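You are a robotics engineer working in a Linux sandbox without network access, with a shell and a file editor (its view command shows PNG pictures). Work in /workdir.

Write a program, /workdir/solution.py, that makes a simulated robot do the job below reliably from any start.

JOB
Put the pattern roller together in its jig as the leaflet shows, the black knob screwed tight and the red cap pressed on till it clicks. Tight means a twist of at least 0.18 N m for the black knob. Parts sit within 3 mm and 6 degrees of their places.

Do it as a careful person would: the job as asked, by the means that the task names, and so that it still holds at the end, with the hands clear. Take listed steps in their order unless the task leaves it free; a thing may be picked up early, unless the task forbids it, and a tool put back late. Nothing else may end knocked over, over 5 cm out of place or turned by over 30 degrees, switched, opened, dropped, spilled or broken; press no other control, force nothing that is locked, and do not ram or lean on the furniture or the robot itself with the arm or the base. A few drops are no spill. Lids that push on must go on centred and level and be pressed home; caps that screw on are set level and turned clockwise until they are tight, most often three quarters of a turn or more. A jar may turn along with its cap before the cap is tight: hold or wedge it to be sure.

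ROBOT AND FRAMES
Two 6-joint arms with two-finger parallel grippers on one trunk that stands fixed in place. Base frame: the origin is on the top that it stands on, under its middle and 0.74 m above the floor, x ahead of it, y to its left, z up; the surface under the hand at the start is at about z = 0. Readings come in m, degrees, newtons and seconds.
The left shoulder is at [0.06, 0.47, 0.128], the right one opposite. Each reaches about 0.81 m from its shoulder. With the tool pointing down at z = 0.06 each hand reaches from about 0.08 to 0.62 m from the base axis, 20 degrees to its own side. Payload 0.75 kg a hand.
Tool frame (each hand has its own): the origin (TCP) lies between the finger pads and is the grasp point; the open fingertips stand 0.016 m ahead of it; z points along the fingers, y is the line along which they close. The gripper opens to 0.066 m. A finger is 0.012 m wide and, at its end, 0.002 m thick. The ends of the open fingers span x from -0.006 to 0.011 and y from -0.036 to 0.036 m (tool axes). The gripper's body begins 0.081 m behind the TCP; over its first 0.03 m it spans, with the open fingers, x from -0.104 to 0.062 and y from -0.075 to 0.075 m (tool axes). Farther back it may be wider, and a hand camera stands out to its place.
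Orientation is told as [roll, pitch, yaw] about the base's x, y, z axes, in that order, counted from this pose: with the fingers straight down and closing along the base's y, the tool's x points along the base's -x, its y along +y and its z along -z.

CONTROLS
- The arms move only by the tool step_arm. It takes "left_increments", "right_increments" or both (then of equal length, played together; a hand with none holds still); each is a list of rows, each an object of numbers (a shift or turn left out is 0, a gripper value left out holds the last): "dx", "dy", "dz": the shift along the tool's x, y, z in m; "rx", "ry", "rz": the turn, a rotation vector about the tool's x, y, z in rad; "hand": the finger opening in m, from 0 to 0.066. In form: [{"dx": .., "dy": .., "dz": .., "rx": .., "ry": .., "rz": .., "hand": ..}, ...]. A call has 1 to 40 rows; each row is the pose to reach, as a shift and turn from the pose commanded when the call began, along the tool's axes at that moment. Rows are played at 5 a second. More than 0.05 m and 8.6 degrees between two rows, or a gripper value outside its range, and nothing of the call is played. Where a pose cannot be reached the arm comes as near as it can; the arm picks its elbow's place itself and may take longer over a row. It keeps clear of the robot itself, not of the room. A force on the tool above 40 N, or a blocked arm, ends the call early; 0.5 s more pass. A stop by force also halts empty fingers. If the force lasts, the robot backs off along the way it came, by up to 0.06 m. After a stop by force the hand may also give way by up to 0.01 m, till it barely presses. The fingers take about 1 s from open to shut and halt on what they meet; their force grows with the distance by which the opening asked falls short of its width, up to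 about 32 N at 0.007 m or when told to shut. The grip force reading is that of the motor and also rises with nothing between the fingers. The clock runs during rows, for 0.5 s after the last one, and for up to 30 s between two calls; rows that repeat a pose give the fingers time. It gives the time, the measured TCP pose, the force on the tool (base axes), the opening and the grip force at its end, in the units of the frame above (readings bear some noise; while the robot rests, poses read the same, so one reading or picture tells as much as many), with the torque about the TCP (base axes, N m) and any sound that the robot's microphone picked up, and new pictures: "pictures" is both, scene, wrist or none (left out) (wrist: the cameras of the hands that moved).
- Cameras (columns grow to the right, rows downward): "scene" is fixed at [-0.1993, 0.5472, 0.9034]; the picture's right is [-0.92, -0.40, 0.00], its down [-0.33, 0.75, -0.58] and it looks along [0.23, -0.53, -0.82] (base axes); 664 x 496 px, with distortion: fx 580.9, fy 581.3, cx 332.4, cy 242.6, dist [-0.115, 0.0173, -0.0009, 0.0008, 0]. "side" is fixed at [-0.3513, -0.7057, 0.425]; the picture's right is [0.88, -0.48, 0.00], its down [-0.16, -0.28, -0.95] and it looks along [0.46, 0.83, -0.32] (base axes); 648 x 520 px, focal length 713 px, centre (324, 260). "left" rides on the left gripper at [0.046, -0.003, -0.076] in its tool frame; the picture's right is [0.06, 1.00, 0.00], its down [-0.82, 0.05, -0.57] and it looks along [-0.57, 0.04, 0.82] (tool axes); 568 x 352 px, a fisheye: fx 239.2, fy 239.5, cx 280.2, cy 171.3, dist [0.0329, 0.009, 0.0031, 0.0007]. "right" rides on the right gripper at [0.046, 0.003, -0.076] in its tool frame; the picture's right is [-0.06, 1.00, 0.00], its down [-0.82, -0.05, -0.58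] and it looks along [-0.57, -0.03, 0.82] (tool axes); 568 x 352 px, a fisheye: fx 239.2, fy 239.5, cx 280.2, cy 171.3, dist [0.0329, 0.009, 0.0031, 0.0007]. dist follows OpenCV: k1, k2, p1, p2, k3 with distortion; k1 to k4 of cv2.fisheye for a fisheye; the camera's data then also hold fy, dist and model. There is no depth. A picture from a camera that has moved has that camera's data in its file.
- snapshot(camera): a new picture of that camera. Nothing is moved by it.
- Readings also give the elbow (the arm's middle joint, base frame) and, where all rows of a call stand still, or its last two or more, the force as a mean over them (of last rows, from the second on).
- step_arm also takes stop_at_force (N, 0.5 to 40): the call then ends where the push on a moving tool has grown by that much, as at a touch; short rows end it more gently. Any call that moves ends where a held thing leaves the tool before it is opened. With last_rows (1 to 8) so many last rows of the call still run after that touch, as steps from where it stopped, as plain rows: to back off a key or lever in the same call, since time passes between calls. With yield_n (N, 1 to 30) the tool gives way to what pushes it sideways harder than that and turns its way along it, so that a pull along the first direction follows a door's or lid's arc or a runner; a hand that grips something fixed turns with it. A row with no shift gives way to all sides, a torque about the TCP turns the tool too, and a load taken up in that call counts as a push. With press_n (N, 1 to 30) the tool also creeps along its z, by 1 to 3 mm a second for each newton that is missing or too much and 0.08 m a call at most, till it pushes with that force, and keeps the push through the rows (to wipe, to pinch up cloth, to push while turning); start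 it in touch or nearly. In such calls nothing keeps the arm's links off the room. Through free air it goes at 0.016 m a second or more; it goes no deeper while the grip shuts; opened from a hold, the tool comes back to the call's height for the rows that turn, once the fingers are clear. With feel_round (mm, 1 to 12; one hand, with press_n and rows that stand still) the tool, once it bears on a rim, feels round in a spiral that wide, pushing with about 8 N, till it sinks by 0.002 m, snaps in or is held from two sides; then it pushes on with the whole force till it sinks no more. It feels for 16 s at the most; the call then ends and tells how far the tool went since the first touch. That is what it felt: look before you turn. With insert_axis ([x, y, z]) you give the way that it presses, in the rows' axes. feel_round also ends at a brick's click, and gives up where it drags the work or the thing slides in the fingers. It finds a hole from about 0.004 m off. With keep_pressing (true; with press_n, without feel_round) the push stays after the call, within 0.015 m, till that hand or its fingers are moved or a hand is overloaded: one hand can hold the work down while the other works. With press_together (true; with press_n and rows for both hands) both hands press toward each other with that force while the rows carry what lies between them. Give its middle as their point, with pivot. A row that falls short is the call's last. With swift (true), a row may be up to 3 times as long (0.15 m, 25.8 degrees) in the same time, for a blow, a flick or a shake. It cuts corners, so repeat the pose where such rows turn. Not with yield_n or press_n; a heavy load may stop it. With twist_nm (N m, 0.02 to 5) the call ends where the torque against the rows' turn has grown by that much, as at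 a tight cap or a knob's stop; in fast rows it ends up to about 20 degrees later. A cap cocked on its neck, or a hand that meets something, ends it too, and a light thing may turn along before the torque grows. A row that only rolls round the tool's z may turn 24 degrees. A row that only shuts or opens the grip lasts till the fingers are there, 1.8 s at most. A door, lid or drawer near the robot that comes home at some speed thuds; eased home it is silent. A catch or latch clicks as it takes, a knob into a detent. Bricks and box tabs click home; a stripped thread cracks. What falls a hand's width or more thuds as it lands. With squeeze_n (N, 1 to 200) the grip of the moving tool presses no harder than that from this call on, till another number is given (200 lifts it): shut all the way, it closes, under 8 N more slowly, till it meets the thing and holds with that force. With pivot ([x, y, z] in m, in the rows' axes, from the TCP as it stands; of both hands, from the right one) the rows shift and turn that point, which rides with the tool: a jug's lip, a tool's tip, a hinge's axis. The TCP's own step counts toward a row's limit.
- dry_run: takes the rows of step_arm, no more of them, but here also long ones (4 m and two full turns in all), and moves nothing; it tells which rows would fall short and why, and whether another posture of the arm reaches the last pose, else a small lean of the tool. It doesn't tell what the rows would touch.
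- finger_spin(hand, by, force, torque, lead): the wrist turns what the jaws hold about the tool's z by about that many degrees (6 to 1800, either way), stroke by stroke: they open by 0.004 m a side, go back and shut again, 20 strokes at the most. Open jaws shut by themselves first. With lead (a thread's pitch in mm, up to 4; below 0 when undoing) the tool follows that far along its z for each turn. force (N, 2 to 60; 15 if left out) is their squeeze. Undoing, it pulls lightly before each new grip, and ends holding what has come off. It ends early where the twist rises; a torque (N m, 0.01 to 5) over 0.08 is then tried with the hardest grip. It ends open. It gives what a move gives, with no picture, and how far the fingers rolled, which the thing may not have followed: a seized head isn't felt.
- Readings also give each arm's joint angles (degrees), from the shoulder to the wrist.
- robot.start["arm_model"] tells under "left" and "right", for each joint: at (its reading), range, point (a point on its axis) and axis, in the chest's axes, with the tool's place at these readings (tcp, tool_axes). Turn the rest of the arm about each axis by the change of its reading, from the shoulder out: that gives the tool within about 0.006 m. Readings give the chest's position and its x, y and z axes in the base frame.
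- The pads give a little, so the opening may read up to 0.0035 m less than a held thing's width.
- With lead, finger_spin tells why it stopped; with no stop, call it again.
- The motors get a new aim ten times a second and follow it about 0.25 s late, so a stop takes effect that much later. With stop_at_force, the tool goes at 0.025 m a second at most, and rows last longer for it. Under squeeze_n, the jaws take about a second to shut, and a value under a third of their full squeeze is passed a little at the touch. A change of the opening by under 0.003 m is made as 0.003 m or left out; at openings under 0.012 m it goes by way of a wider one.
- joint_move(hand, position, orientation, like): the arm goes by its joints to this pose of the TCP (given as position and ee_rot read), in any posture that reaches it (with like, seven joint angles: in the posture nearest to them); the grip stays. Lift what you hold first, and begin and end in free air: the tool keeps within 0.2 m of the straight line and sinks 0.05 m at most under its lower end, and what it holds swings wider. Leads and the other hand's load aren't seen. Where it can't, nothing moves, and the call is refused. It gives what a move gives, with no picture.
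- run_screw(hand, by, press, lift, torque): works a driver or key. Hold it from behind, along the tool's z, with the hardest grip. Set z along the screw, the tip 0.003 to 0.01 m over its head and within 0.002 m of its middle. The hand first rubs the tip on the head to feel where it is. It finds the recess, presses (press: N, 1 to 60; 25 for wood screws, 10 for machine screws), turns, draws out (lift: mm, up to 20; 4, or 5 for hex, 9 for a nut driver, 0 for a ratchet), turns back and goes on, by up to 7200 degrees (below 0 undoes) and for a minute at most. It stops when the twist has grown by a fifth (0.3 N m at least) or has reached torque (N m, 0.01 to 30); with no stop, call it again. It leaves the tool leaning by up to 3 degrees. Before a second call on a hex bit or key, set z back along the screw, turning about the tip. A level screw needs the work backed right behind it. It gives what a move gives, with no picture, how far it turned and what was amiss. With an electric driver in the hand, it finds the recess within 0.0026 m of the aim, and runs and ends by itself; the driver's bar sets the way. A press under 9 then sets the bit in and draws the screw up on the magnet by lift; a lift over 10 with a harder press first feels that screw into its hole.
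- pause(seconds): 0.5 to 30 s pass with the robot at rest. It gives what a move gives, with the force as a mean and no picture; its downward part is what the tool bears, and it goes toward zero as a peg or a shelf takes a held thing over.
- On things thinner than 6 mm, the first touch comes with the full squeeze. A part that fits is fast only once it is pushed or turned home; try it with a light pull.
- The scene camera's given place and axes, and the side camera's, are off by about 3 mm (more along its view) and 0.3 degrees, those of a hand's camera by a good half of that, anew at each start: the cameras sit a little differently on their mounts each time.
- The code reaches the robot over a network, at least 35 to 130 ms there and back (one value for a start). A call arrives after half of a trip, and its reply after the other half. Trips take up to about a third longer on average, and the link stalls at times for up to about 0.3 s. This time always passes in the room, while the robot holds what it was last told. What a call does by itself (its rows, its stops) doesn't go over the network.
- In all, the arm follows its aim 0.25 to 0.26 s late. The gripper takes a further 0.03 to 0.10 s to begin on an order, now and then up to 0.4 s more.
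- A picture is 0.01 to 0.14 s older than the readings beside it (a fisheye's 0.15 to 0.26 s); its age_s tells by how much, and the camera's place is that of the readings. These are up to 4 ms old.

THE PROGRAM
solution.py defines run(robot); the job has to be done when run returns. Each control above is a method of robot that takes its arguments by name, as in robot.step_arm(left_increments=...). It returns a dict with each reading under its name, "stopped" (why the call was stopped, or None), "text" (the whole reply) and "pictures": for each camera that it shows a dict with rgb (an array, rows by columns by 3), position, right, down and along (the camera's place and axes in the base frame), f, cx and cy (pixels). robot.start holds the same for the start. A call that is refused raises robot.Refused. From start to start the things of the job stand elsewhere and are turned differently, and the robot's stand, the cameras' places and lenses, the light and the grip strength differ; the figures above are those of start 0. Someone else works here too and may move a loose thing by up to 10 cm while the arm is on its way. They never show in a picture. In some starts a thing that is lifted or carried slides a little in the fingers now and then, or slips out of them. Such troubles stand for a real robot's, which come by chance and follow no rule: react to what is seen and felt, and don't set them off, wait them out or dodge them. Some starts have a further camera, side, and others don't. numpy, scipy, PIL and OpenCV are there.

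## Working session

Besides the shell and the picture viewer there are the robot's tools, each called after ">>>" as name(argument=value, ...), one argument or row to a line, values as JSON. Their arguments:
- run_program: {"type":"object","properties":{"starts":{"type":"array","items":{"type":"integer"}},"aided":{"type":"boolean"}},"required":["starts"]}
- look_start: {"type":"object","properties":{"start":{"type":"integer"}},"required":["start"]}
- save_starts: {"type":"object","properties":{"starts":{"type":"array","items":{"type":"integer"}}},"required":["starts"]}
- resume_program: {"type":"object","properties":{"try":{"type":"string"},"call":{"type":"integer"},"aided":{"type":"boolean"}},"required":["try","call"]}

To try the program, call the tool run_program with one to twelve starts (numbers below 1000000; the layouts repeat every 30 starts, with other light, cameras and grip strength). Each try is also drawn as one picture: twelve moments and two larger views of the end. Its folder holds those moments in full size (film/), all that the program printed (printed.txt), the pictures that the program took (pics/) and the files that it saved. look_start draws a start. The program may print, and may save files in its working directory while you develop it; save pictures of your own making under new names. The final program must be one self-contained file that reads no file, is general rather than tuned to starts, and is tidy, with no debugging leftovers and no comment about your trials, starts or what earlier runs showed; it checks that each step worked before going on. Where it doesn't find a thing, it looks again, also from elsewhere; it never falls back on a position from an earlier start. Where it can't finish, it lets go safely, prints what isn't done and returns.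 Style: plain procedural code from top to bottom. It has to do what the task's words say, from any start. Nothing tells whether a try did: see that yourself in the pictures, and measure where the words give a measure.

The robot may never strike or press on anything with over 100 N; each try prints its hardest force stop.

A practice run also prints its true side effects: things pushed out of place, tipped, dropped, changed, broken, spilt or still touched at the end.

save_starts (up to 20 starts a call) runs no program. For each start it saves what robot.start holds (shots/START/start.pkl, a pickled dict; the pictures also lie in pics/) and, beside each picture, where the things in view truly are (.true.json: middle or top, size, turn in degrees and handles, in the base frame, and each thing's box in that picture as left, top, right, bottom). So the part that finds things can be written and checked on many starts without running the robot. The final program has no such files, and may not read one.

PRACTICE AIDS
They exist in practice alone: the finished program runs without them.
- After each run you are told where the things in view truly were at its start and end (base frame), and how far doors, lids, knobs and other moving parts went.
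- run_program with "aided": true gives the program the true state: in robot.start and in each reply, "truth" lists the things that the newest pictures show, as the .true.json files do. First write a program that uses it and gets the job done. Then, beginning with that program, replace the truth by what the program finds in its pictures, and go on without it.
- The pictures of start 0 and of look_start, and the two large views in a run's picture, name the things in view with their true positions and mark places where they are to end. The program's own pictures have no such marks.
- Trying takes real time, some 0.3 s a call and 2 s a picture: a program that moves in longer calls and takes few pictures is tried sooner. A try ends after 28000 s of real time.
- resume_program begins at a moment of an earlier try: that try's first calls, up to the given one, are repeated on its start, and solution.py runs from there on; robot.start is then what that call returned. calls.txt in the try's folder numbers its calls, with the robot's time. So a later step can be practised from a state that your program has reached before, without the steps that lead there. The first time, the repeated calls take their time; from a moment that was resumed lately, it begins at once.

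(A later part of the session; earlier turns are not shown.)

```bash
cd /workdir; cat src/50_motion.py src/60_plan.py src/70_find.py
```

```text
# ---------------------------------------------------------------- moving
# Friction leaves each joint short of its command. Each arm keeps the command that it last gave and, for
# either way of each joint, the lead that the command needs; it learns these leads as it goes.

ROW_KEYS = ('dx', 'dy', 'dz', 'rx', 'ry', 'rz')
OPEN = 0.066


def call(arm, control, **options):
    try:
        reply = getattr(arm.robot, control)(**options)
    except arm.robot.Refused as refusal:
        raise Setback(str(refusal))
    if arm.side + '_position' in reply:
        take_reading(arm, reply)
    arm.heard += reply.get('heard') or ''
    return reply


def holds(arm):
    return arm.load is not None and arm.gap > arm.load.gap - 4 * MM


def rows_for(arm, commands):
    back = inv(forward(arm, arm.command)[0])
    return [dict(zip(ROW_KEYS, map(float, step_of(back @ forward(arm, joints)[0])))) for joints in commands]


def in_short_rows(arm, commands):
    rows, last = [], arm.command
    for command in commands:
        step = step_of(inv(forward(arm, last)[0]) @ forward(arm, command)[0])
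        count = int(max(norm(step[:3]) / 0.042, norm(step[3:]) / (7.5 * DEG))) + 1
        rows += list(np.linspace(last, command, count + 1)[1:])
        last = command
    return rows


def play(arm, commands, hand=None, picture=False, **options):
    """Sends joint commands as rows and keeps track of the command. Gives the last reply."""
    commands = in_short_rows(arm, commands)
    for first in range(0, len(commands), 40):
        batch = commands[first:first + 40]
        rows = rows_for(arm, batch)
        if hand is not None:
            rows = [dict(row, hand=float(hand)) for row in rows]
        wanted = 'wrist' if picture and first + 40 >= len(commands) else 'none'
        reply = call(arm, 'step_arm', pictures=wanted, **{arm.side + '_increments': rows}, **options)
        arm.command = batch[-1]
        if reply['stopped'] or 'out of reach' in reply['text']:
            arm.command = arm.joints + arm.leads.mean(0) * ('now the measured' not in reply['text'])
            arm.anchored = False
            raise Setback(reply['stopped'] or 'the arm fell short')
    if arm.load and not holds(arm):
        raise Setback('the part has left the fingers')
    return reply


def anchor(arm):
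    """Gives the arm a known command at the place where it is. Only in free air."""
    joints = arm.joints + arm.leads.mean(0)
    where = forward(arm, joints)[0]
    angles = Rotation.from_matrix(where[:3, :3] @ np.diag([-1.0, 1.0, -1.0])).as_euler('xyz', degrees=True)
    like = np.insert(np.degrees(joints), 2, 0)
    call(arm, 'joint_move', hand=arm.side, position=where[:3, 3].tolist(), orientation=angles.tolist(), like=like.tolist())
    arm.command, arm.anchored = joints, True


def joint_path(arm, targets, stride):
    """Joint readings along straight lines through true tool poses, easing in and out of each."""
    joints, path = arm.joints + arm.state[OFFSETS], []
    here = forward(arm, joints)[0]
    for target in targets:
        way, swing = target[:3, 3] - here[:3, 3], step_of(inv(here) @ target)[3:]
        length = max(norm(way) / stride, norm(swing) / (5.5 * DEG))
        count = max(1, int(np.ceil(length * 1.3)) + (length > 0.4))
        for share in np.arange(1, count + 1) / count:
            share -= 0.3 * np.sin(2 * np.pi * share) / (2 * np.pi)
            joints = inverse(arm, pose(here[:3, 3] + share * way, here[:3, :3] @ turn(share * swing)), joints)
            path.append(joints - arm.state[OFFSETS])
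        here = target
    return path


def move(arm, *targets, stride=0.03, free=True, **options):
    """Moves the tool through true poses. free tells that nothing is touched, so the leads can be learnt."""
    start, reached, command, way, commands = arm.joints, arm.joints, arm.command, np.zeros(6), []
    for goal in joint_path(arm, targets, stride):
        going = np.abs(goal - reached) > 0.04 * DEG
        way = np.where(going, np.sign(goal - reached), way)
        reached = np.where(going, goal, reached)
        command = np.where(going, goal + np.where(way > 0, arm.leads[1], arm.leads[0]), command)
        commands.append(command)
    reply = play(arm, commands + [command] * (1 + bool(options.get('picture'))), **options)
    if free and arm.anchored:
        far = min(1.0, norm(arm.joints - start) / (15 * DEG))
        for joint in np.flatnonzero(way):
            side = int(way[joint] > 0)
            change = np.clip(reached[joint] - arm.joints[joint], -0.8 * DEG, 0.8 * DEG) * (0.45 + 0.55 * far)
            arm.leads[side, joint] += change
            width = way[joint] * (arm.leads[side, joint] - arm.leads[1 - side, joint] - 0.5 * far * change)
            arm.leads[1 - side, joint] = arm.leads[side, joint] - way[joint] * np.clip(width, 0.05 * DEG, 2.5 * DEG)
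    return reply


def miss_of(arm, target, point=(0, 0, 0)):
    """How far a point of the tool is from where it would be at the target, and by what angle the tool is off."""
    here = tool_pose(arm)
    return carry(here, point) - carry(target, point), norm(step_of(inv(target) @ here)[3:])


def settle(arm, target, point, tolerance, height_weight=0.4):
    """Repeats a move in free air till a point of the tool is where it should be."""
    for attempt in range(8):
        offset, angle = miss_of(arm, target, point)
        if norm(offset * (1, 1, height_weight)) < tolerance * (1 + attempt / 8) and angle < 0.7 * DEG:
            return
        move(arm, target)


def joints_for(arm, targets):
    """Joint readings for true poses, one after the other, or None where the arm would be stretched or at a limit."""
    joints, path = arm.joints + arm.state[OFFSETS], []
    wrist = carry(inv(arm.tool_at_zero), arm.points[4])
    for target in targets:
        if norm(carry(target, wrist) - arm.points[1]) > 0.578:
            return None
        joints = inverse(arm, target, joints)
        path.append(joints - arm.state[OFFSETS])
        room = np.minimum(path[-1] - arm.limits[:, 0], arm.limits[:, 1] - path[-1])
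        if norm(step_of(inv(target) @ forward(arm, joints)[0])) > 1e-4 or room.min() < 2 * DEG:
            return None
    return path


def in_reach(arm, targets):
    """Whether the arm can take these true poses without meeting the robot itself."""
    path = joints_for(arm, targets)
    if path is None:
        return False
    return 'short' not in call(arm, 'dry_run', **{arm.side + '_increments': rows_for(arm, path + arm.leads.mean(0))})['text']


def set_fingers(arm, gap, rows=5, **options):
    return play(arm, [arm.command] * rows, hand=gap, **options)


def roll(arm, angle, stride, hand=None, **options):
    """Turns the last joint alone, clockwise as seen from above, after setting the fingers if that is asked."""
    count = int(abs(angle) / stride) + 1
    rows = [{'rz': float(angle * row / count)} for row in range(1, count + 1)]
    rows = ([] if hand is None else [{'hand': float(hand)}]) + rows
    reply = call(arm, 'step_arm', **{arm.side + '_increments': rows}, **options)
    arm.command = arm.joints if reply['stopped'] else arm.command + (0, 0, 0, 0, 0, angle)
    arm.anchored = arm.anchored and not reply['stopped']
    if reply['stopped'] and 'torque grew' not in reply['stopped']:
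        raise Setback(reply['stopped'])
    return reply


def look(arm, reply=None):
    """The hand camera's view: from a reply that holds one, else from a new picture."""
    if reply is None or arm.side not in reply.get('pictures', {}):
        reply = call(arm, 'snapshot', camera=arm.side)
    return view_of(reply['pictures'][arm.side], mount_pose(arm), arm.gap)


def look_from(arm, *targets, **options):
    return look(arm, move(arm, *targets, picture=True, **options))


def hand_at(arm, position, pitch=0.0, swing=0.0):
    """A tool pose with the fingers down and the camera toward the arm's own side, leant and swung in degrees."""
    return pose(position, tool_axes(0, pitch, swing - 90 * arm.sign))


def aloft(arm, target=None):
    """The pose straight above this one at which fingers and load pass over everything."""
    target = tool_pose(arm) if target is None else target
    lowest = min((target @ point)[2, 3] for point in [HOLD] + ([arm.load.pose] if arm.load else []))
    return shift(z=max(0.0, TRAVEL - lowest)) @ target


def rise(arm):
    """Takes the hand straight up into free air, where a lost command is set anew."""
    if aloft(arm)[2, 3] - tool_pose(arm)[2, 3] > 0.01:
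        move(arm, aloft(arm), stride=0.015)
    if not arm.anchored:
        anchor(arm)


def park(arm):
    """Takes the hand up and back to its own side, out of the other's way."""
    spot = hand_at(arm, (0.2, 0.32 * arm.sign, 0.22))
    if norm(tool_pose(arm)[:3, 3] - spot[:3, 3]) > 0.02:
        rise(arm)
        move(arm, spot)


def ready_arm(robot, side):
    arm = make_arm(robot.start, side)
    arm.robot, arm.heard, arm.busy = robot, '', False
    arm.leads = (np.outer((-0.5, 0.5), (0.45, 0.8, 0.7, 0.15, 0.2, 0.3)) + (0, -0.4, -0.4, 0, 0, 0)) * DEG
    take_reading(arm, robot.start)
    learn_mount(arm, look(arm, robot.start))
    anchor(arm)
    return arm


# ---------------------------------------------------------------- choosing how to hold a part

PITCHES = (0, -10, 10, -17, 17, -24, 24, -32)


def hand_shape(gap):
    """Fingers, body and camera of the gripper, in the tool's frame."""
    def slab(x, y, z):
        return oblong((x[1] - x[0]) / 2, abs(y[1] - y[0]) / 2, z) + (np.mean(x) * MM, np.mean(y) * MM, 0)
    solids = [[slab((-40, 62), (-75, 75), z) for z in (-160, -81)], [slab((28, 70), (-23, 23), z) for z in (-100, -68)],
              [slab((x, 0), (-28, 28), z) for x, z in ((-105, -160), (-105, -93), (-60, -81))]]
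    for side in (-1, 1):
        inner = gap / 2 / MM
        solids.append([slab(x, side * (inner + np.array(y)), z) for x, y, z in
                       (((-27, 26), (7, 30), -81), ((-22, 22), (5, 27), -44), ((-1.2, 8.7), (0, 1.8), 16.2))])
    return joined(*(solid(loops, spacing=1.0) for loops in solids))


def clearance(hand, tool, points):
    local = carry(inv(tool), points)
    return min((local @ planes[:, :3].T - planes[:, 3]).max(1).min() for planes in hand.planes)


def obstacles(arm, target):
    """Points on the jig, on the parts that are in place and on the loose parts other than this one."""
    jig = jig_pose(arm)
    things = [(KINDS['jig'], jig)] + [(part.sort, jig @ part.pose) for part in arm.placed]
    things += [(thing.sort, thing.pose) for thing in arm.around
               if norm(thing.pose[:2, 3] - target[:2, 3]) > thing.sort.width / 2]
    return np.vstack([carry(where, sort.shape.edges[:, :3]) for sort, where in things])


def grasp_pose(arm, step, stand, pitch, swing):
    """The tool pose that puts the lower corner of the fingertips at the step's height above the part's foot."""
    depth = step.depth if abs(stand[2, 3] - BATTENS) < 3.5 * MM else max(step.depth, 2 * MM)
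    point = (0, 0, HOLD[2, 3]) if step.name == 'knob' else HOLD[:3, 3]  # the knob has to lie on the wrist's axis
    tool = hand_at(arm, (0, 0, 0), pitch, swing)
    tool[:3, 3] = stand[:3, 3] + (0, 0, depth + 4 * MM * abs(np.sin(pitch * DEG))) - carry(tool, point)
    return tool


def swing_of(arm, tool):
    return wrap(np.arctan2(-tool[0, 1], tool[1, 1]) + arm.sign * np.pi / 2) / DEG


def facing_base(arm, stand):
    """A part's distance from the arm's own base, the way from it to that base, and the swing that suits it."""
    inward = arm.points[0, :2] - stand[:2, 3]
    swing = wrap(np.arctan2(inward[1], inward[0]) - arm.sign * np.pi / 2) / DEG
    return norm(inward), inward / norm(inward), 0.6 * swing + 4 * arm.sign


def route_between(start, end):
    """Poses for carrying something from over one place to over another, wide of the trunk."""
    corner = pose((max(start[0, 3], end[0, 3]), start[1, 3] if start[0, 3] < end[0, 3] else end[1, 3], start[2, 3]), start[:3, :3])
    return [start, corner, end] if min(start[0, 3], end[0, 3]) < 0.09 else [start, end]


def plan_seating(arm, step, held, hand, points, room):
    """The turn about its pin with which a part, held this way, can be taken down to its seat; or None."""
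    def tool(yaw, z):
        return jig_pose(arm) @ shift(0, step.y, z, yaw) @ inv(held)
    period = step.sort.period
    yaws = np.arange(0, 359 * DEG, period) if period else (np.arange(-60, 61, 15) - swing_of(arm, tool(0, 0))) * DEG
    for yaw in sorted(yaws, key=lambda yaw: abs(swing_of(arm, tool(yaw, 0)) - arm.sign))[:9 if not period else 2]:
        poses = [tool(yaw, TRAVEL), tool(yaw, step.seat)]
        if joints_for(arm, poses) and clearance(hand, poses[1], points) > min(room, 2 * MM):
            return yaw, poses
    return None


def plan_grasp(arm, step, stand):
    """Pitch, swing, opening and turn for taking a part from where it stands to its seat, the plainest way first."""
    sort, points = step.sort, obstacles(arm, stand)
    distance, inward, inward_swing = facing_base(arm, stand)
    near = np.clip((0.16 - distance) / 0.035, 0, 1)
    square = wrap(yaw_of(stand), sort.flats or sort.period) / DEG if sort.period else inward_swing * (near > 0)
    swings = square + np.arange(-180, 181, sort.flats / DEG or 15)
    ways = [(pitch, swing) for pitch in (PITCHES[:1] if step.name == 'knob' else PITCHES) for swing in swings[np.abs(swings) < 110]]
    ways.sort(key=lambda way: abs(way[0] - 24 * near) + 0.1 * abs(way[1]) + 0.3 * abs(way[1] - square)
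              + near * abs(way[1] - inward_swing))
    margin, trials = inward * (4 + step.setbacks) * MM, 0
    for spare, room in ((12 * MM, 3 * MM), (7 * MM, 0.5 * MM), (5 * MM, -2 * MM)):
        gap = min(OPEN, sort.width + spare)
        hand = hand_shape(gap)
        for pitch, swing in ways:
            grasp = grasp_pose(arm, step, stand, pitch, swing)
            if trials > 5 or clearance(hand, grasp, points) < room or not joints_for(arm, [aloft(arm, grasp), grasp]):
                continue
            seating = plan_seating(arm, step, inv(grasp) @ stand, hand, points, room)
            if seating:
                trials += 1
                descent = [shift(*margin, z) @ grasp for z in np.linspace(0.08, -0.002, 9 if near else 2)]
                transit = route_between(aloft(arm, grasp), seating[1][0]) + seating[1][1:]
                if in_reach(arm, [aloft(arm), aloft(arm, grasp)] + descent + transit):
                    return SimpleNamespace(pitch=pitch, swing=swing, gap=gap, yaw=seating[0], stand=stand)
    return None


# ---------------------------------------------------------------- finding the jig and the parts

def find_jig(arm):
    """Finds the jig, then views it from several sides, which tells where the hand truly is."""
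    for x, y in ((0.14, 0.11), (0.18, 0.2), (0.2, 0.05), (0.12, 0.25)):
        view = look_from(arm, aloft(arm), aloft(arm, hand_at(arm, (x, y * arm.sign + 0.03, 0.23), 5)))
        if not discover_jig(arm, view, np.array([x, (y - 0.11) * arm.sign, TABLE]), 0.2):
            continue
        middle, seen = jig_pose(arm)[:3, 3], 0
        for dx, dy, z, pitch, swing in ((0.02, 0.05, 0.19, 15, 30), (0, 0.05, 0.2, -12, -30), (0, 0.04, 0.165, 0, 0)):
            spot = aloft(arm, hand_at(arm, middle + (dx, dy * arm.sign, z), pitch, swing))
            seen += bool(joints_for(arm, [spot])) and track_jig(arm, look_from(arm, spot))
        if seen >= 2:
            return
    raise Setback('the jig is not to be found')


def same_sight(eye, one, other):
    """Whether two findings lie on one line of sight, so that only one of them can be true."""
    rays = [carry(thing.pose, (0, 0, thing.sort.height)) - eye for thing in (one, other)]
    angle = norm(rays[0] / norm(rays[0]) - rays[1] / norm(rays[1]))
    return angle < max(thing.sort.width / 2.5 / norm(ray) for thing, ray in zip((one, other), rays))


def over_jig(arm, where):
    return all(np.abs((inv(jig_pose(arm)) @ where)[:2, 3]) < KINDS['jig'].face[0][0, :2])


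def survey(arm, spot, pitch, supports):
    """Looks at the table round a spot and notes the loose parts that stand there."""
    view = look_from(arm, *route_between(aloft(arm), hand_at(arm, (*spot, 0.18), pitch)), hand=OPEN)
    things = []
    for name in {step.name for step in arm.to_do}:
        for support in supports:
            height = BATTENS if name == 'side plate' and support == BOARD else support
            things += [thing for thing in locate(arm, view, KINDS[name], (*spot, height), 0.15)
                       if thing.merit > 0.5 and over_jig(arm, thing.pose) == (support == JIG_TOP)]
    arm.around = []
    for thing in sorted(things, key=lambda thing: -thing.merit):
        if not any(same_sight(camera_pose(arm)[:3, 3], thing, other) for other in arm.around):
            arm.around.append(thing)


def sightings(arms, step):
    """Looks for a loose part, first on its own side of the jig, then from other places. Yields arm and thing."""
    home = arms[step.side]
    spots = [(home, (0.11, 0.26 if home.sign > 0 else -0.18), 16, [BOARD])]
    for seeker in (home, home.other):
        spots += [(seeker, (x, y * seeker.sign), pitch, [BOARD, JIG_TOP]) for x, y, pitch in
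                  ((0.12, 0.2, 5), (0.03, 0.24, 10), (0.2, 0.27, 10), (0.13, 0.06, 0), (0.21, 0.1, 0))]
    for merit in (0.7, 0.5):
        for seeker, spot, pitch, supports in spots:
            take_over(seeker)
            survey(seeker, spot, pitch, supports)
            things = [thing for thing in seeker.around if thing.sort is step.sort and thing.merit > merit
                      and sum(norm(thing.pose[:2, 3] - place) < 8 * MM for place in step.misses) < 2]
            if things:
                yield seeker, max(things[:1 + (step.name == 'collar')], key=lambda thing: facing_base(seeker, thing.pose)[0])


def take_over(arm):
    """Gives this arm the room over the jig."""
    park(arm.other)
    arm.busy, arm.other.busy = True, False
    if arm.jig is None:
        find_jig(arm)
```

```bash
cd /workdir; cat src/80_work.py src/85_fasten.py src/90_run.py; cat dev/hook.py dev/main.py dev/build.sh dev/resume.sh dev/tr.sh
```

```text
# ---------------------------------------------------------------- taking a part and putting it on its pin

def view_part(arm, step, route, gap):
    """Moves on toward the part and looks at it again."""
    if not track_part(arm, look_from(arm, *route, hand=gap), step.sort):
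        step.misses.append(part_pose(arm)[:2, 3])
        raise Setback('it is not where it was seen')


def draw_out(arm, step):
    """Sets the shut fingers on a flat part that stands too near the arm's own base, and draws it out into the open."""
    def on_top(back, lift, pitch=24):
        stand = part_pose(arm)
        _, inward, swing = facing_base(arm, stand)
        tool = hand_at(arm, (0, 0, 0), pitch, swing)
        tool[:3, 3] = stand[:3, 3] + (*-back * inward, step.sort.height + lift) - carry(tool, CORNER)
        return tool

    radius = step.sort.width / 2
    before, gap = radius + 11 * MM, min(OPEN, 2 * radius + 16 * MM)
    view_part(arm, step, [aloft(arm), aloft(arm, on_top(before, 0)), on_top(before, 0.04)], gap)
    view_part(arm, step, [on_top(before, 0.009)], gap)
    rest_part(arm, [TABLE, BOARD])
    for pitch, back in ((28, 0.35 * radius), (38, 0.35 * radius), (40, 0.55 * radius), (40, 0.75 * radius)):
        if in_reach(arm, [on_top(back - 1.5 * MM, lift, pitch) for lift in (5 * MM, -3 * MM)]):
            break
    move(arm, on_top(before - 4 * MM, 6 * MM, pitch), on_top(back, 4 * MM, pitch), stride=0.005, hand=0)
    settle(arm, on_top(back, 4 * MM, pitch), CORNER, 1.2 * MM)
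    for lift in np.arange(1, -5, -1) * MM:
        move(arm, on_top(back, lift, pitch), stride=0.003, free=False)
        if miss_of(arm, on_top(back, lift, pitch), CORNER)[0][2] > 1.5 * MM:
            break
    back += max(0.02, 0.15 - facing_base(arm, part_pose(arm))[0])
    move(arm, on_top(back, lift, min(pitch, 30)), stride=0.005, free=False)
    move(arm, on_top(back, 0.015), stride=0.008, free=False)
    rise(arm)


def pick(arm, step, plan):
    """Closes in on a part, looking again on the way, grips it and lifts it clear of what it stood on."""
    sort = step.sort
    over = sort.height - step.depth

    def grasp(lift=0.0):
        stand = part_pose(arm)
        turned = wrap(yaw_of(stand) - yaw_of(plan.stand)) / DEG if sort.period else 0.0
        return shift(z=lift) @ grasp_pose(arm, step, stand, plan.pitch, plan.swing + turned)

    view_part(arm, step, route_between(aloft(arm), aloft(arm, grasp())) + [grasp(over + 0.045)], plan.gap)
    view_part(arm, step, [grasp(over + 0.014)], plan.gap)
    rest_part(arm, [TABLE, BOARD, JIG_TOP] + [BATTENS] * (step.name == 'side plate'))
    move(arm, grasp(over + 0.004), stride=0.01)
    settle(arm, grasp(over + 0.004), HOLD[:3, 3], 1.2 * MM)
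    move(arm, grasp(2 * MM), stride=0.01)
    move(arm, grasp(), stride=0.01)
    settle(arm, grasp(), HOLD[:3, 3], 0.9 * MM, 1.0)
    set_fingers(arm, 0, 7)
    if not -4.5 * MM < arm.gap - sort.width < 2 * MM:
        raise Setback('the fingers did not close on it')
    held = inv(tool_pose(arm)) @ upright(part_pose(arm))
    held[1, 3] = 0
    arm.load = SimpleNamespace(sort=sort, pose=held, gap=arm.gap, opening=plan.gap, yaw=plan.yaw, origin=part_pose(arm), setbacks=0,
                               doubt=spread(0.6, 0.6, 0.5, 0.7, 0.7, 1.5 if sort.period else 0.01))
    if not see_load(arm, look_from(arm, shift(z=0.035) @ tool_pose(arm), stride=0.012)):
        raise Setback('it does not show between the fingers')


def aim(arm, step, z, offset=(0, 0, 0)):
    """The tool pose that holds the load upright over its pin, with its foot at this height."""
    where = shift(offset[0], step.y + offset[1], z, arm.load.yaw + offset[2])
    return jig_pose(arm) @ where @ inv(arm.load.pose)


def foot_height(arm):
    return (inv(jig_pose(arm)) @ tool_pose(arm) @ arm.load.pose)[2, 3]


def lower(arm, step, goal, stride, offset=(0, 0, 0)):
    """Lowers the load till its foot is at the goal or something bears it. Tells whether it got there."""
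    height = asked = foot_height(arm)
    while height > goal + 0.6 * MM:
        drop = min(stride, height - goal + 1.5 * MM)
        asked -= drop
        move(arm, aim(arm, step, asked, offset), stride=0.005, free=False)
        before, height = height, foot_height(arm)
        if before - height < 0.3 * drop and height - asked > 5 * MM:
            break
    return height < goal + 2 * MM


def sight(arm, view, pushes=(0.2, 6)):
    """Measures the load and the jig in one view."""
    if not see_load(arm, view):
        raise Setback('it does not show between the fingers')
    return track_jig(arm, view, pushes)


def bring(arm, step):
    """Carries the load over its pin, keeping away from the trunk."""
    if not sight(arm, look_from(arm, *route_between(aloft(arm), aim(arm, step, TRAVEL))), (1.5, 6)):
        find_jig(arm)
        sight(arm, look_from(arm, aim(arm, step, TRAVEL)))


def enter(arm, step):
    """Gets the load's hole over the tip of its pin. Where it bears on the tip, it is lifted and tried anew."""
    twist = 3 * DEG * (step.sort.period == 90 * DEG)
    stack = wrap(yaw_of(arm.placed[-1].pose), np.pi / 2) if step.name.endswith('ring') else 0.0
    for x, y, yaw in ((0, 0, 0), (0, 0, 0), (0, 1, 1), (0, -1, -1), (1, 0, 2), (-1, 0, -2), (0, 2, 0), (0, -2, 0)):
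        offset = (x * MM, y * MM, stack + yaw * twist)
        sight(arm, look_from(arm, aim(arm, step, step.entry + 9 * MM, offset), stride=0.012), (0.5, 6))
        start = aim(arm, step, step.entry + 2.5 * MM, offset)
        move(arm, start, stride=0.005)
        settle(arm, start, arm.load.pose[:3, 3], 0.55 * MM)
        lower(arm, step, step.entry - 7 * MM, 3 * MM, offset)
        if foot_height(arm) < step.entry - (-0.5 if step.name == 'knob' else 5) * MM:
            return
        move(arm, aim(arm, step, step.entry + 4 * MM, offset), stride=0.005, free=False)
    raise Setback('it does not go on its pin')


def push_down(arm, step):
    """Slides the load down its pin to its seat."""
    for offset in ((0, 0, 0), (0.7 * MM, 0, 0), (-0.7 * MM, 0, 0)):
        if lower(arm, step, step.seat, 8 * MM, offset):
            return
        sight(arm, look_from(arm, aim(arm, step, foot_height(arm) - 1 * MM), free=False))
        if foot_height(arm) < step.seat + 3.5 * MM:
            return
    raise Setback('it sticks above its seat')


def let_go(arm):
    """Opens the fingers a little and rises straight up."""
    opening, arm.load = arm.load.opening, None
    set_fingers(arm, opening, 4)
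    return look_from(arm, shift(z=0.012) @ aloft(arm), stride=0.015)


def put_on(arm, step):
    """Takes the load to its pin and down to its seat. Gives the view from above when it has been let go."""
    bring(arm, step)
    enter(arm, step)
    if step.name == 'knob':
        roll(arm, 90 * DEG, 10 * DEG, twist_nm=0.15)
    else:
        push_down(arm, step)
    return let_go(arm)


def put_back(arm):
    """Takes the load back to where it stood, and lets go of it there."""
    tool = arm.load.origin @ inv(arm.load.pose)
    move(arm, *route_between(aloft(arm), aloft(arm, tool)), shift(z=0.02) @ tool)
    settle(arm, shift(z=0.02) @ tool, arm.load.pose[:3, 3], 0.8 * MM)
    move(arm, shift(z=-1 * MM) @ tool, stride=0.005, free=False)
    let_go(arm)


def see_placed(arm, step, view):
    """The part's pose in the jig's frame if the view shows it on its seat, else None."""
    track_jig(arm, view, (1.5, 6))
    seen = inv(camera_pose(arm)) @ jig_pose(arm)
    doubt = spread(0.5, 0.5, 2.5, 0.7, 0.7, 4 if step.sort.period == 90 * DEG else 0.3)
    result = fit(view, step.sort.shape, seen @ shift(0, step.y, step.seat), doubt, screens_of(arm))
    where = inv(seen) @ result.pose
    leeway = 2.5 * MM + 2 * np.sqrt(range_doubt(step.sort, result.pose)[2, 2])
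    return where if merit_of(view, step.sort, result) > 0.45 and abs(where[2, 3] - step.seat) < leeway else None


def over_pin(arm, step, height, pitch, point=HOLD[:3, 3]):
    """The tool pose that has a point of the tool at this height over the step's pin."""
    tool = hand_at(arm, (0, 0, 0), pitch)
    tool[:3, 3] = carry(jig_pose(arm), (0, step.y, height)) - carry(tool, point)
    return tool


def pitch_for_pin(arm, step):
    for pitch in PITCHES:
        if joints_for(arm, [over_pin(arm, step, height, pitch) for height in (TRAVEL + 0.02, step.seat)]):
            return pitch
    raise Setback('its pin is out of reach')


def check_placed(arm, step, view=None):
    """The part's pose in the jig's frame if it is on its seat, else None. Looks from more than one side."""
    where = see_placed(arm, step, view) if view else None
    for x, y in ((0, 0), (0.03, 0.02), (-0.01, 0.04)):
        if where is None:
            spot = shift(x, y * arm.sign) @ over_pin(arm, step, TRAVEL + 0.015, pitch_for_pin(arm, step))
            where = see_placed(arm, step, look_from(arm, *route_between(aloft(arm), spot), hand=OPEN))
    return where
# ---------------------------------------------------------------- fastening the cap and the knob

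def straddle(arm, step, height, pitch, point):
    """Lowers the open fingers round the part that sits on its pin."""
    opening = step.sort.width + 12 * MM
    above, down = (over_pin(arm, step, z, pitch, point) for z in (TRAVEL + 0.005, height))
    move(arm, *route_between(aloft(arm), above), hand=opening)
    move(arm, shift(z=3 * MM) @ down, down, stride=0.01)
    settle(arm, down, point, 0.7 * MM, 1.0)
    return opening


def take_hold(arm, step):
    set_fingers(arm, 0, 1)
    if not -4.5 * MM < arm.gap - step.sort.width < 2.5 * MM:
        raise Setback('the fingers did not close on it')


def press_cap(arm, step):
    """Grips the cap on the axle and bears down on it, harder and harder, till it clicks."""
    pitch, height = pitch_for_pin(arm, step), step.seat + 6.5 * MM
    opening = straddle(arm, step, height, pitch, HOLD[:3, 3])
    take_hold(arm, step)
    for beyond in np.arange(4, 26, 3) * MM:
        clicked = any(sound in arm.heard for sound in ('snap', 'click'))
        move(arm, over_pin(arm, step, height - beyond, pitch), stride=0.002, free=False)
        if clicked:
            break
    move(arm, over_pin(arm, step, height, pitch), stride=0.005, free=False)
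    set_fingers(arm, opening, 4)
    rise(arm)
    if not any(sound in arm.heard for sound in ('snap', 'click')):
        raise Setback('it did not click')


def tighten_knob(arm, step):
    """Turns the knob clockwise stroke by stroke, and at last in small steps, till the twist shows it tight."""
    opening = straddle(arm, step, step.seat + 2.5 * MM, 0, (0, 0, HOLD[2, 3]))
    first = arm.joints[5] - 20 * DEG
    last = min(first + 160 * DEG, arm.limits[5, 1] - 15 * DEG)
    idle = roll(arm, 20 * DEG, 10 * DEG)[arm.side + '_torque'][2]
    idle, twists = [max(idle, 0.05)], []
    for _ in range(24):
        roll(arm, first - arm.joints[5], 23 * DEG, hand=opening)
        take_hold(arm, step)
        reply = roll(arm, last - arm.joints[5], 12 * DEG, twist_nm=0.15)
        twist = reply[arm.side + '_torque'][2] - np.median(idle)
        if not reply['stopped'] and twist < 0.1:
            idle.append(twist + np.median(idle))
            continue
        while arm.joints[5] < last + 8 * DEG and min(twists[-2:], default=0) < TIGHT:
            twists.append(roll(arm, 4 * DEG, 2 * DEG)[arm.side + '_torque'][2] - np.median(idle))
        if min(twists[-2:], default=0) >= TIGHT:
            break
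    roll(arm, -1 * DEG, 1 * DEG)
    set_fingers(arm, opening, 4)
    rise(arm)
    move(arm, over_pin(arm, step, TRAVEL + 0.015, 0))
    if min(twists[-2:], default=0) < TIGHT:
        raise Setback('it does not get tight')


# ---------------------------------------------------------------- the job

def fetch(arms, step):
    """Finds the step's part and takes it up. Gives the arm that holds it."""
    for _ in range(4):
        for arm, thing in sightings(arms, step):
            follow_part(arm, thing)
            distance = facing_base(arm, thing.pose)[0]
            plan = plan_grasp(arm, step, thing.pose) if distance > 0.12 else None
            if plan:
                pick(arm, step, plan)
                return arm
            if distance < 0.145 and step.sort.height < step.sort.width:
                draw_out(arm, step)
                break
        else:
            raise Setback('it is nowhere to be had')
    raise Setback('it cannot be drawn out')


def recover(arm):
    """Gets a hand into free air after a setback: with its load the first time, else empty."""
    if not holds(arm):
        arm.load = None
        set_fingers(arm, min(OPEN, arm.gap + 10 * MM), 4)
    rise(arm)
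    if arm.load:
        arm.load.setbacks += 1
        if arm.load.setbacks > 1:
            put_back(arm)


def seat(arms, step):
    """One try at getting the step's part on its seat. Gives the arm that saw it there, and the part's pose."""
    arm = next((arm for arm in arms.values() if arm.load), None)
    if arm is None and step.carrier:
        take_over(step.carrier)
        where = check_placed(step.carrier, step)
        if where is not None:
            return step.carrier, where
        step.carrier = None
    arm = step.carrier = arm or fetch(arms, step)
    arm.heard = ''
    where = check_placed(arm, step, put_on(arm, step))
    if where is None:
        raise Setback('it does not show on its seat')
    return arm, where


def do_step(arms, step):
    """Tries a step of the leaflet till it has worked. Tells whether it did."""
    for step.setbacks in range(10):
        try:
            for arm in arms.values():
                if step.setbacks and arm.busy:
                    recover(arm)
            arm, where = seat(arms, step)
            if step.name == 'red cap':
                press_cap(arm, step)
            if step.name == 'knob':
                tighten_knob(arm, step)
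            arm.placed.append(SimpleNamespace(sort=step.sort, pose=shift(0, step.y, step.seat, yaw_of(where))))
            return True
        except Setback as setback:
            print(f'{step.name}: {setback}')
    return False


def clear_hands(arms):
    """Sets down whatever is still held, and takes both hands away from the work."""
    for arm in sorted(arms.values(), key=lambda arm: not arm.busy):
        for _ in range(3):
            try:
                if arm.busy:
                    recover(arm)
                if arm.load:
                    put_back(arm)
                park(arm)
                break
            except Setback as setback:
                print(f'{arm.side} hand: {setback}')


def run(robot):
    arms = {side: ready_arm(robot, side) for side in ('left', 'right')}
    to_do = [SimpleNamespace(name=name, sort=KINDS[name], side=side, y=y * MM, entry=entry * MM, seat=seat * MM,
                             depth=depth * MM, misses=[], setbacks=0, carrier=None)
             for name, side, y, entry, seat, depth in LEAFLET]
    placed = []
    for arm, other in zip(arms.values(), reversed(arms.values())):
        arm.other, arm.placed, arm.to_do = other, placed, to_do
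    while to_do and do_step(arms, to_do[0]):
        to_do.pop(0)
    clear_hands(arms)
    print('Not done: ' + ', '.join(step.name for step in to_do) if to_do else 'The roller is put together.')
# ---- development logging (not part of the final file)
import pickle, copy, time
LOG = []; FITS = []
U = np.array([1000, 1000, 1000, 57.3, 57.3, 57.3])
np.set_printoptions(suppress=True, linewidth=220, precision=1)
TRACE = open('trace.txt', 'w')
NCALL = [0]; WALL = {}; NOW = [0]; T0 = time.time()
def note(*a):
    print(NCALL[0], *a, file=TRACE, flush=True)
class Spy:
    def __init__(s, robot): s._r = robot; s.start = robot.start; s.Refused = robot.Refused; LOG.append(('start', None, robot.start))
    def __getattr__(s, name):
        def f(**kw):
            t0 = time.time()
            try: r = getattr(s._r, name)(**kw)
            except s.Refused as e: note('REFUSED', name, e); raise
            NCALL[0] += 1; key = name + ('P' if r.get('pictures') else ''); w = WALL.setdefault(key, [0, 0]); w[0] += 1; w[1] += time.time() - t0; NOW[0] = r.get('time_s', NOW[0])
            LOG.append((name, kw, dict(r)))
            t = r['text']; extra = [l for l in t.split('\n') if l and not l.startswith(('time_s', 'left_', 'right_', 'chest', 'truth', 'pictures', 'The picture')) and 'joints allow' not in l]
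            if name == 'dry_run': note('dry', t[:150])
            elif r.get('stopped') or (extra and not r.get('pictures')) or 'sound' in t or 'short' in t: note('TEXT', name, r.get('stopped'), extra)
            return r
        return f
def checkpoint(arms, to_do):
    keep = {s: {k: copy.deepcopy(v) for k, v in vars(a).items() if k not in ('robot', 'other', 'arms', 'to_do', 'around')} for s, a in arms.items()}
    pickle.dump((keep, len(to_do), NCALL[0]), open('state_%d.pkl' % NCALL[0], 'wb')); note('CHECKPOINT t=%s wall=%.0f' % (NOW[0], time.time() - T0))
def dump():
    note('WALL', round(time.time() - T0), {k: (v[0], round(v[1])) for k, v in WALL.items()})
    pickle.dump(LOG, open('log.pkl', 'wb')); pickle.dump(FITS, open('fits.pkl', 'wb'))
def _wrap(name, after):
    old = globals()[name]
    def new(*a, **kw):
        r = old(*a, **kw); after(r, *a, **kw); return r
    globals()[name] = new
def _move(r, arm, *targets, **kw):
    o, a = miss_of(arm, targets[-1]); s = ''
    if arm.load and arm.jig is not None:
        w = step_of(upright(inv(jig_pose(arm))) @ tool_pose(arm) @ arm.load.pose @ shift(yaw=-arm.load.yaw)) * U
        if abs(w[0]) < 10: s = 'foot %s' % (step_of(inv(jig_pose(arm)) @ tool_pose(arm) @ arm.load.pose @ shift(yaw=-arm.load.yaw)) * U)
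    note('mv', arm.side[0], 'F' if kw.get('free', True) else 'c', targets[-1][:3, 3] * 1000, 'miss', o * 1000, '%.1f' % (a / DEG), 'F', r[arm.side + '_contact_force'], s)
_wrap('move', _move)
LAST = [None]
def _fit(r, view, shape, *a, **kw):
    name = next((k for k, s in KINDS.items() if s.shape is shape), 'fingers'); LAST[0] = r
    if r.count: FITS.append((NCALL[0], name, r.edges.pixels.astype(np.float32), (abs(r.miss) < 1) & (r.found > .25), r.share, r.pose))
_wrap('fit', _fit)
def _sh(): return '%.2f/%d' % (LAST[0].share, LAST[0].count)
_wrap('track_jig', lambda r, arm, *a, **k: note('jig', r, _sh(), step_of(jig_pose(arm)) * U))
_wrap('track_part', lambda r, arm, *a: note('part', r, _sh(), step_of(part_pose(arm)) * U))
_wrap('see_load', lambda r, arm, *a: note('load', r, ['%.2f/%d' % (f[4], f[3].sum()) for f in FITS[-2:]], step_of(inv(HOLD) @ arm.load.pose @ pose((0, 0, 0), np.diag([-1., 1, -1])))[:3] * 1000, 'up', arm.load.pose[:2, 2] / DEG, 'yaw %.1f' % (yaw_of(arm.load.pose) / DEG), 'gap', arm.gap))
_wrap('survey', lambda r, arm, *a: note('survey', [(next(k for k, s in KINDS.items() if s is t.sort), np.round(t.pose[:3, 3] * 1000).astype(int).tolist(), round(float(t.merit), 2)) for t in arm.around]))
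_wrap('plan_grasp', lambda r, *a: note('plan', r and {k: round(float(v), 3) for k, v in vars(r).items() if k != 'stand'}))
_wrap('see_placed', lambda r, arm, step, *a: note('PLACED', step.name, r is not None, _sh(), step_of(inv(inv(camera_pose(arm)) @ jig_pose(arm)) @ LAST[0].pose) * U))
def make_steps():
    return [SimpleNamespace(name=name, sort=KINDS[name], side=side, y=y * MM, entry=entry * MM, seat=seat * MM, depth=depth * MM, misses=[], setbacks=0, carrier=None)
            for name, side, y, entry, seat, depth in LEAFLET]
def restore(robot, blob):
    import base64, zlib
    keep, left, n = pickle.loads(zlib.decompress(base64.b64decode(blob))); NCALL[0] = n; LOG.extend([('skip', None, {})] * (n - 1) + [LOG[0]])
    arms = {s: SimpleNamespace(**k) for s, k in keep.items()}; steps = make_steps(); to_do = steps[len(steps) - left:]
    placed = [SimpleNamespace(sort=s.sort, pose=p) for s, p in zip(steps, keep['left']['placed'])]
    for side, other in (('left', 'right'), ('right', 'left')):
        a = arms[side]; a.robot, a.other, a.placed, a.to_do, a.around = robot, arms[other], placed, to_do, []
        if a.load: a.load.sort = to_do[0].sort
        a.heard = ''; a.busy = getattr(a, 'busy', side == 'right')
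    return arms, to_do
# dev main: the real run with logging, checkpoints and resuming
STATE = None
_run, _do_step, _print = run, do_step, print
def print(*a, **k):
    if 'file' in k: return _print(*a, **k)
    note('PRINT', *a); _print(NCALL[0], *a)
def do_step(arms, step):
    note('STEP', step.name); ok = _do_step(arms, step)
    if ok: checkpoint(arms, arms['left'].to_do[1:])
    return ok
_wrap('roll', lambda r, arm, a, *x, **k: a > 0 and note('roll %.0f' % (a / DEG), bool(r['stopped']), r[arm.side + '_torque'][2], arm.gap, tool_pose(arm)[:3, 3] * 1000))
def run(robot):
    robot = Spy(robot)
    try:
        if not STATE: return _run(robot)
        arms, to_do = restore(robot, STATE)
        while to_do and do_step(arms, to_do[0]): to_do.pop(0)
        clear_hands(arms); print('left', [s.name for s in to_do])
    finally:
        dump()
#!/bin/sh
# build.sh testfile -> solution.py
cd /workdir; cat src/[0-9]*.py dev/hook.py "$1" > solution.py; python -c "import ast;ast.parse(open('solution.py').read())"
#!/bin/sh
# resume.sh testfile RUN call -> solution.py with the checkpoint embedded as STATE
cd /workdir; sh dev/build.sh "$1"
python - "$2" "$3" <<'P' >> solution.py
import sys,glob,pickle,base64,zlib
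keep,left,n=pickle.load(open(glob.glob('/workdir/runs/%s*/state_%s.pkl'%tuple(sys.argv[1:3]))[0],'rb'))
for k in keep.values():
    k['placed']=[p.pose for p in k['placed']]
    if k['load']: k['load'].sort=None
print('STATE = %r'%base64.b64encode(zlib.compress(pickle.dumps((keep,left,n)))))
P
#!/bin/sh
# tr.sh run [from] [to] [exclude-regex]
sed 's/  */ /g; s/\[ /[/g; s/ \]/]/g' /workdir/runs/$1*/trace.txt | awk -v a=${2:-0} -v b=${3:-99999} '$1>=a && $1<=b' | grep -Ev "${4:-^zzz}" | cut -c1-220
```

```bash
cd /workdir; sh dev/build.sh dev/main.py
```

```text
(no output)
```

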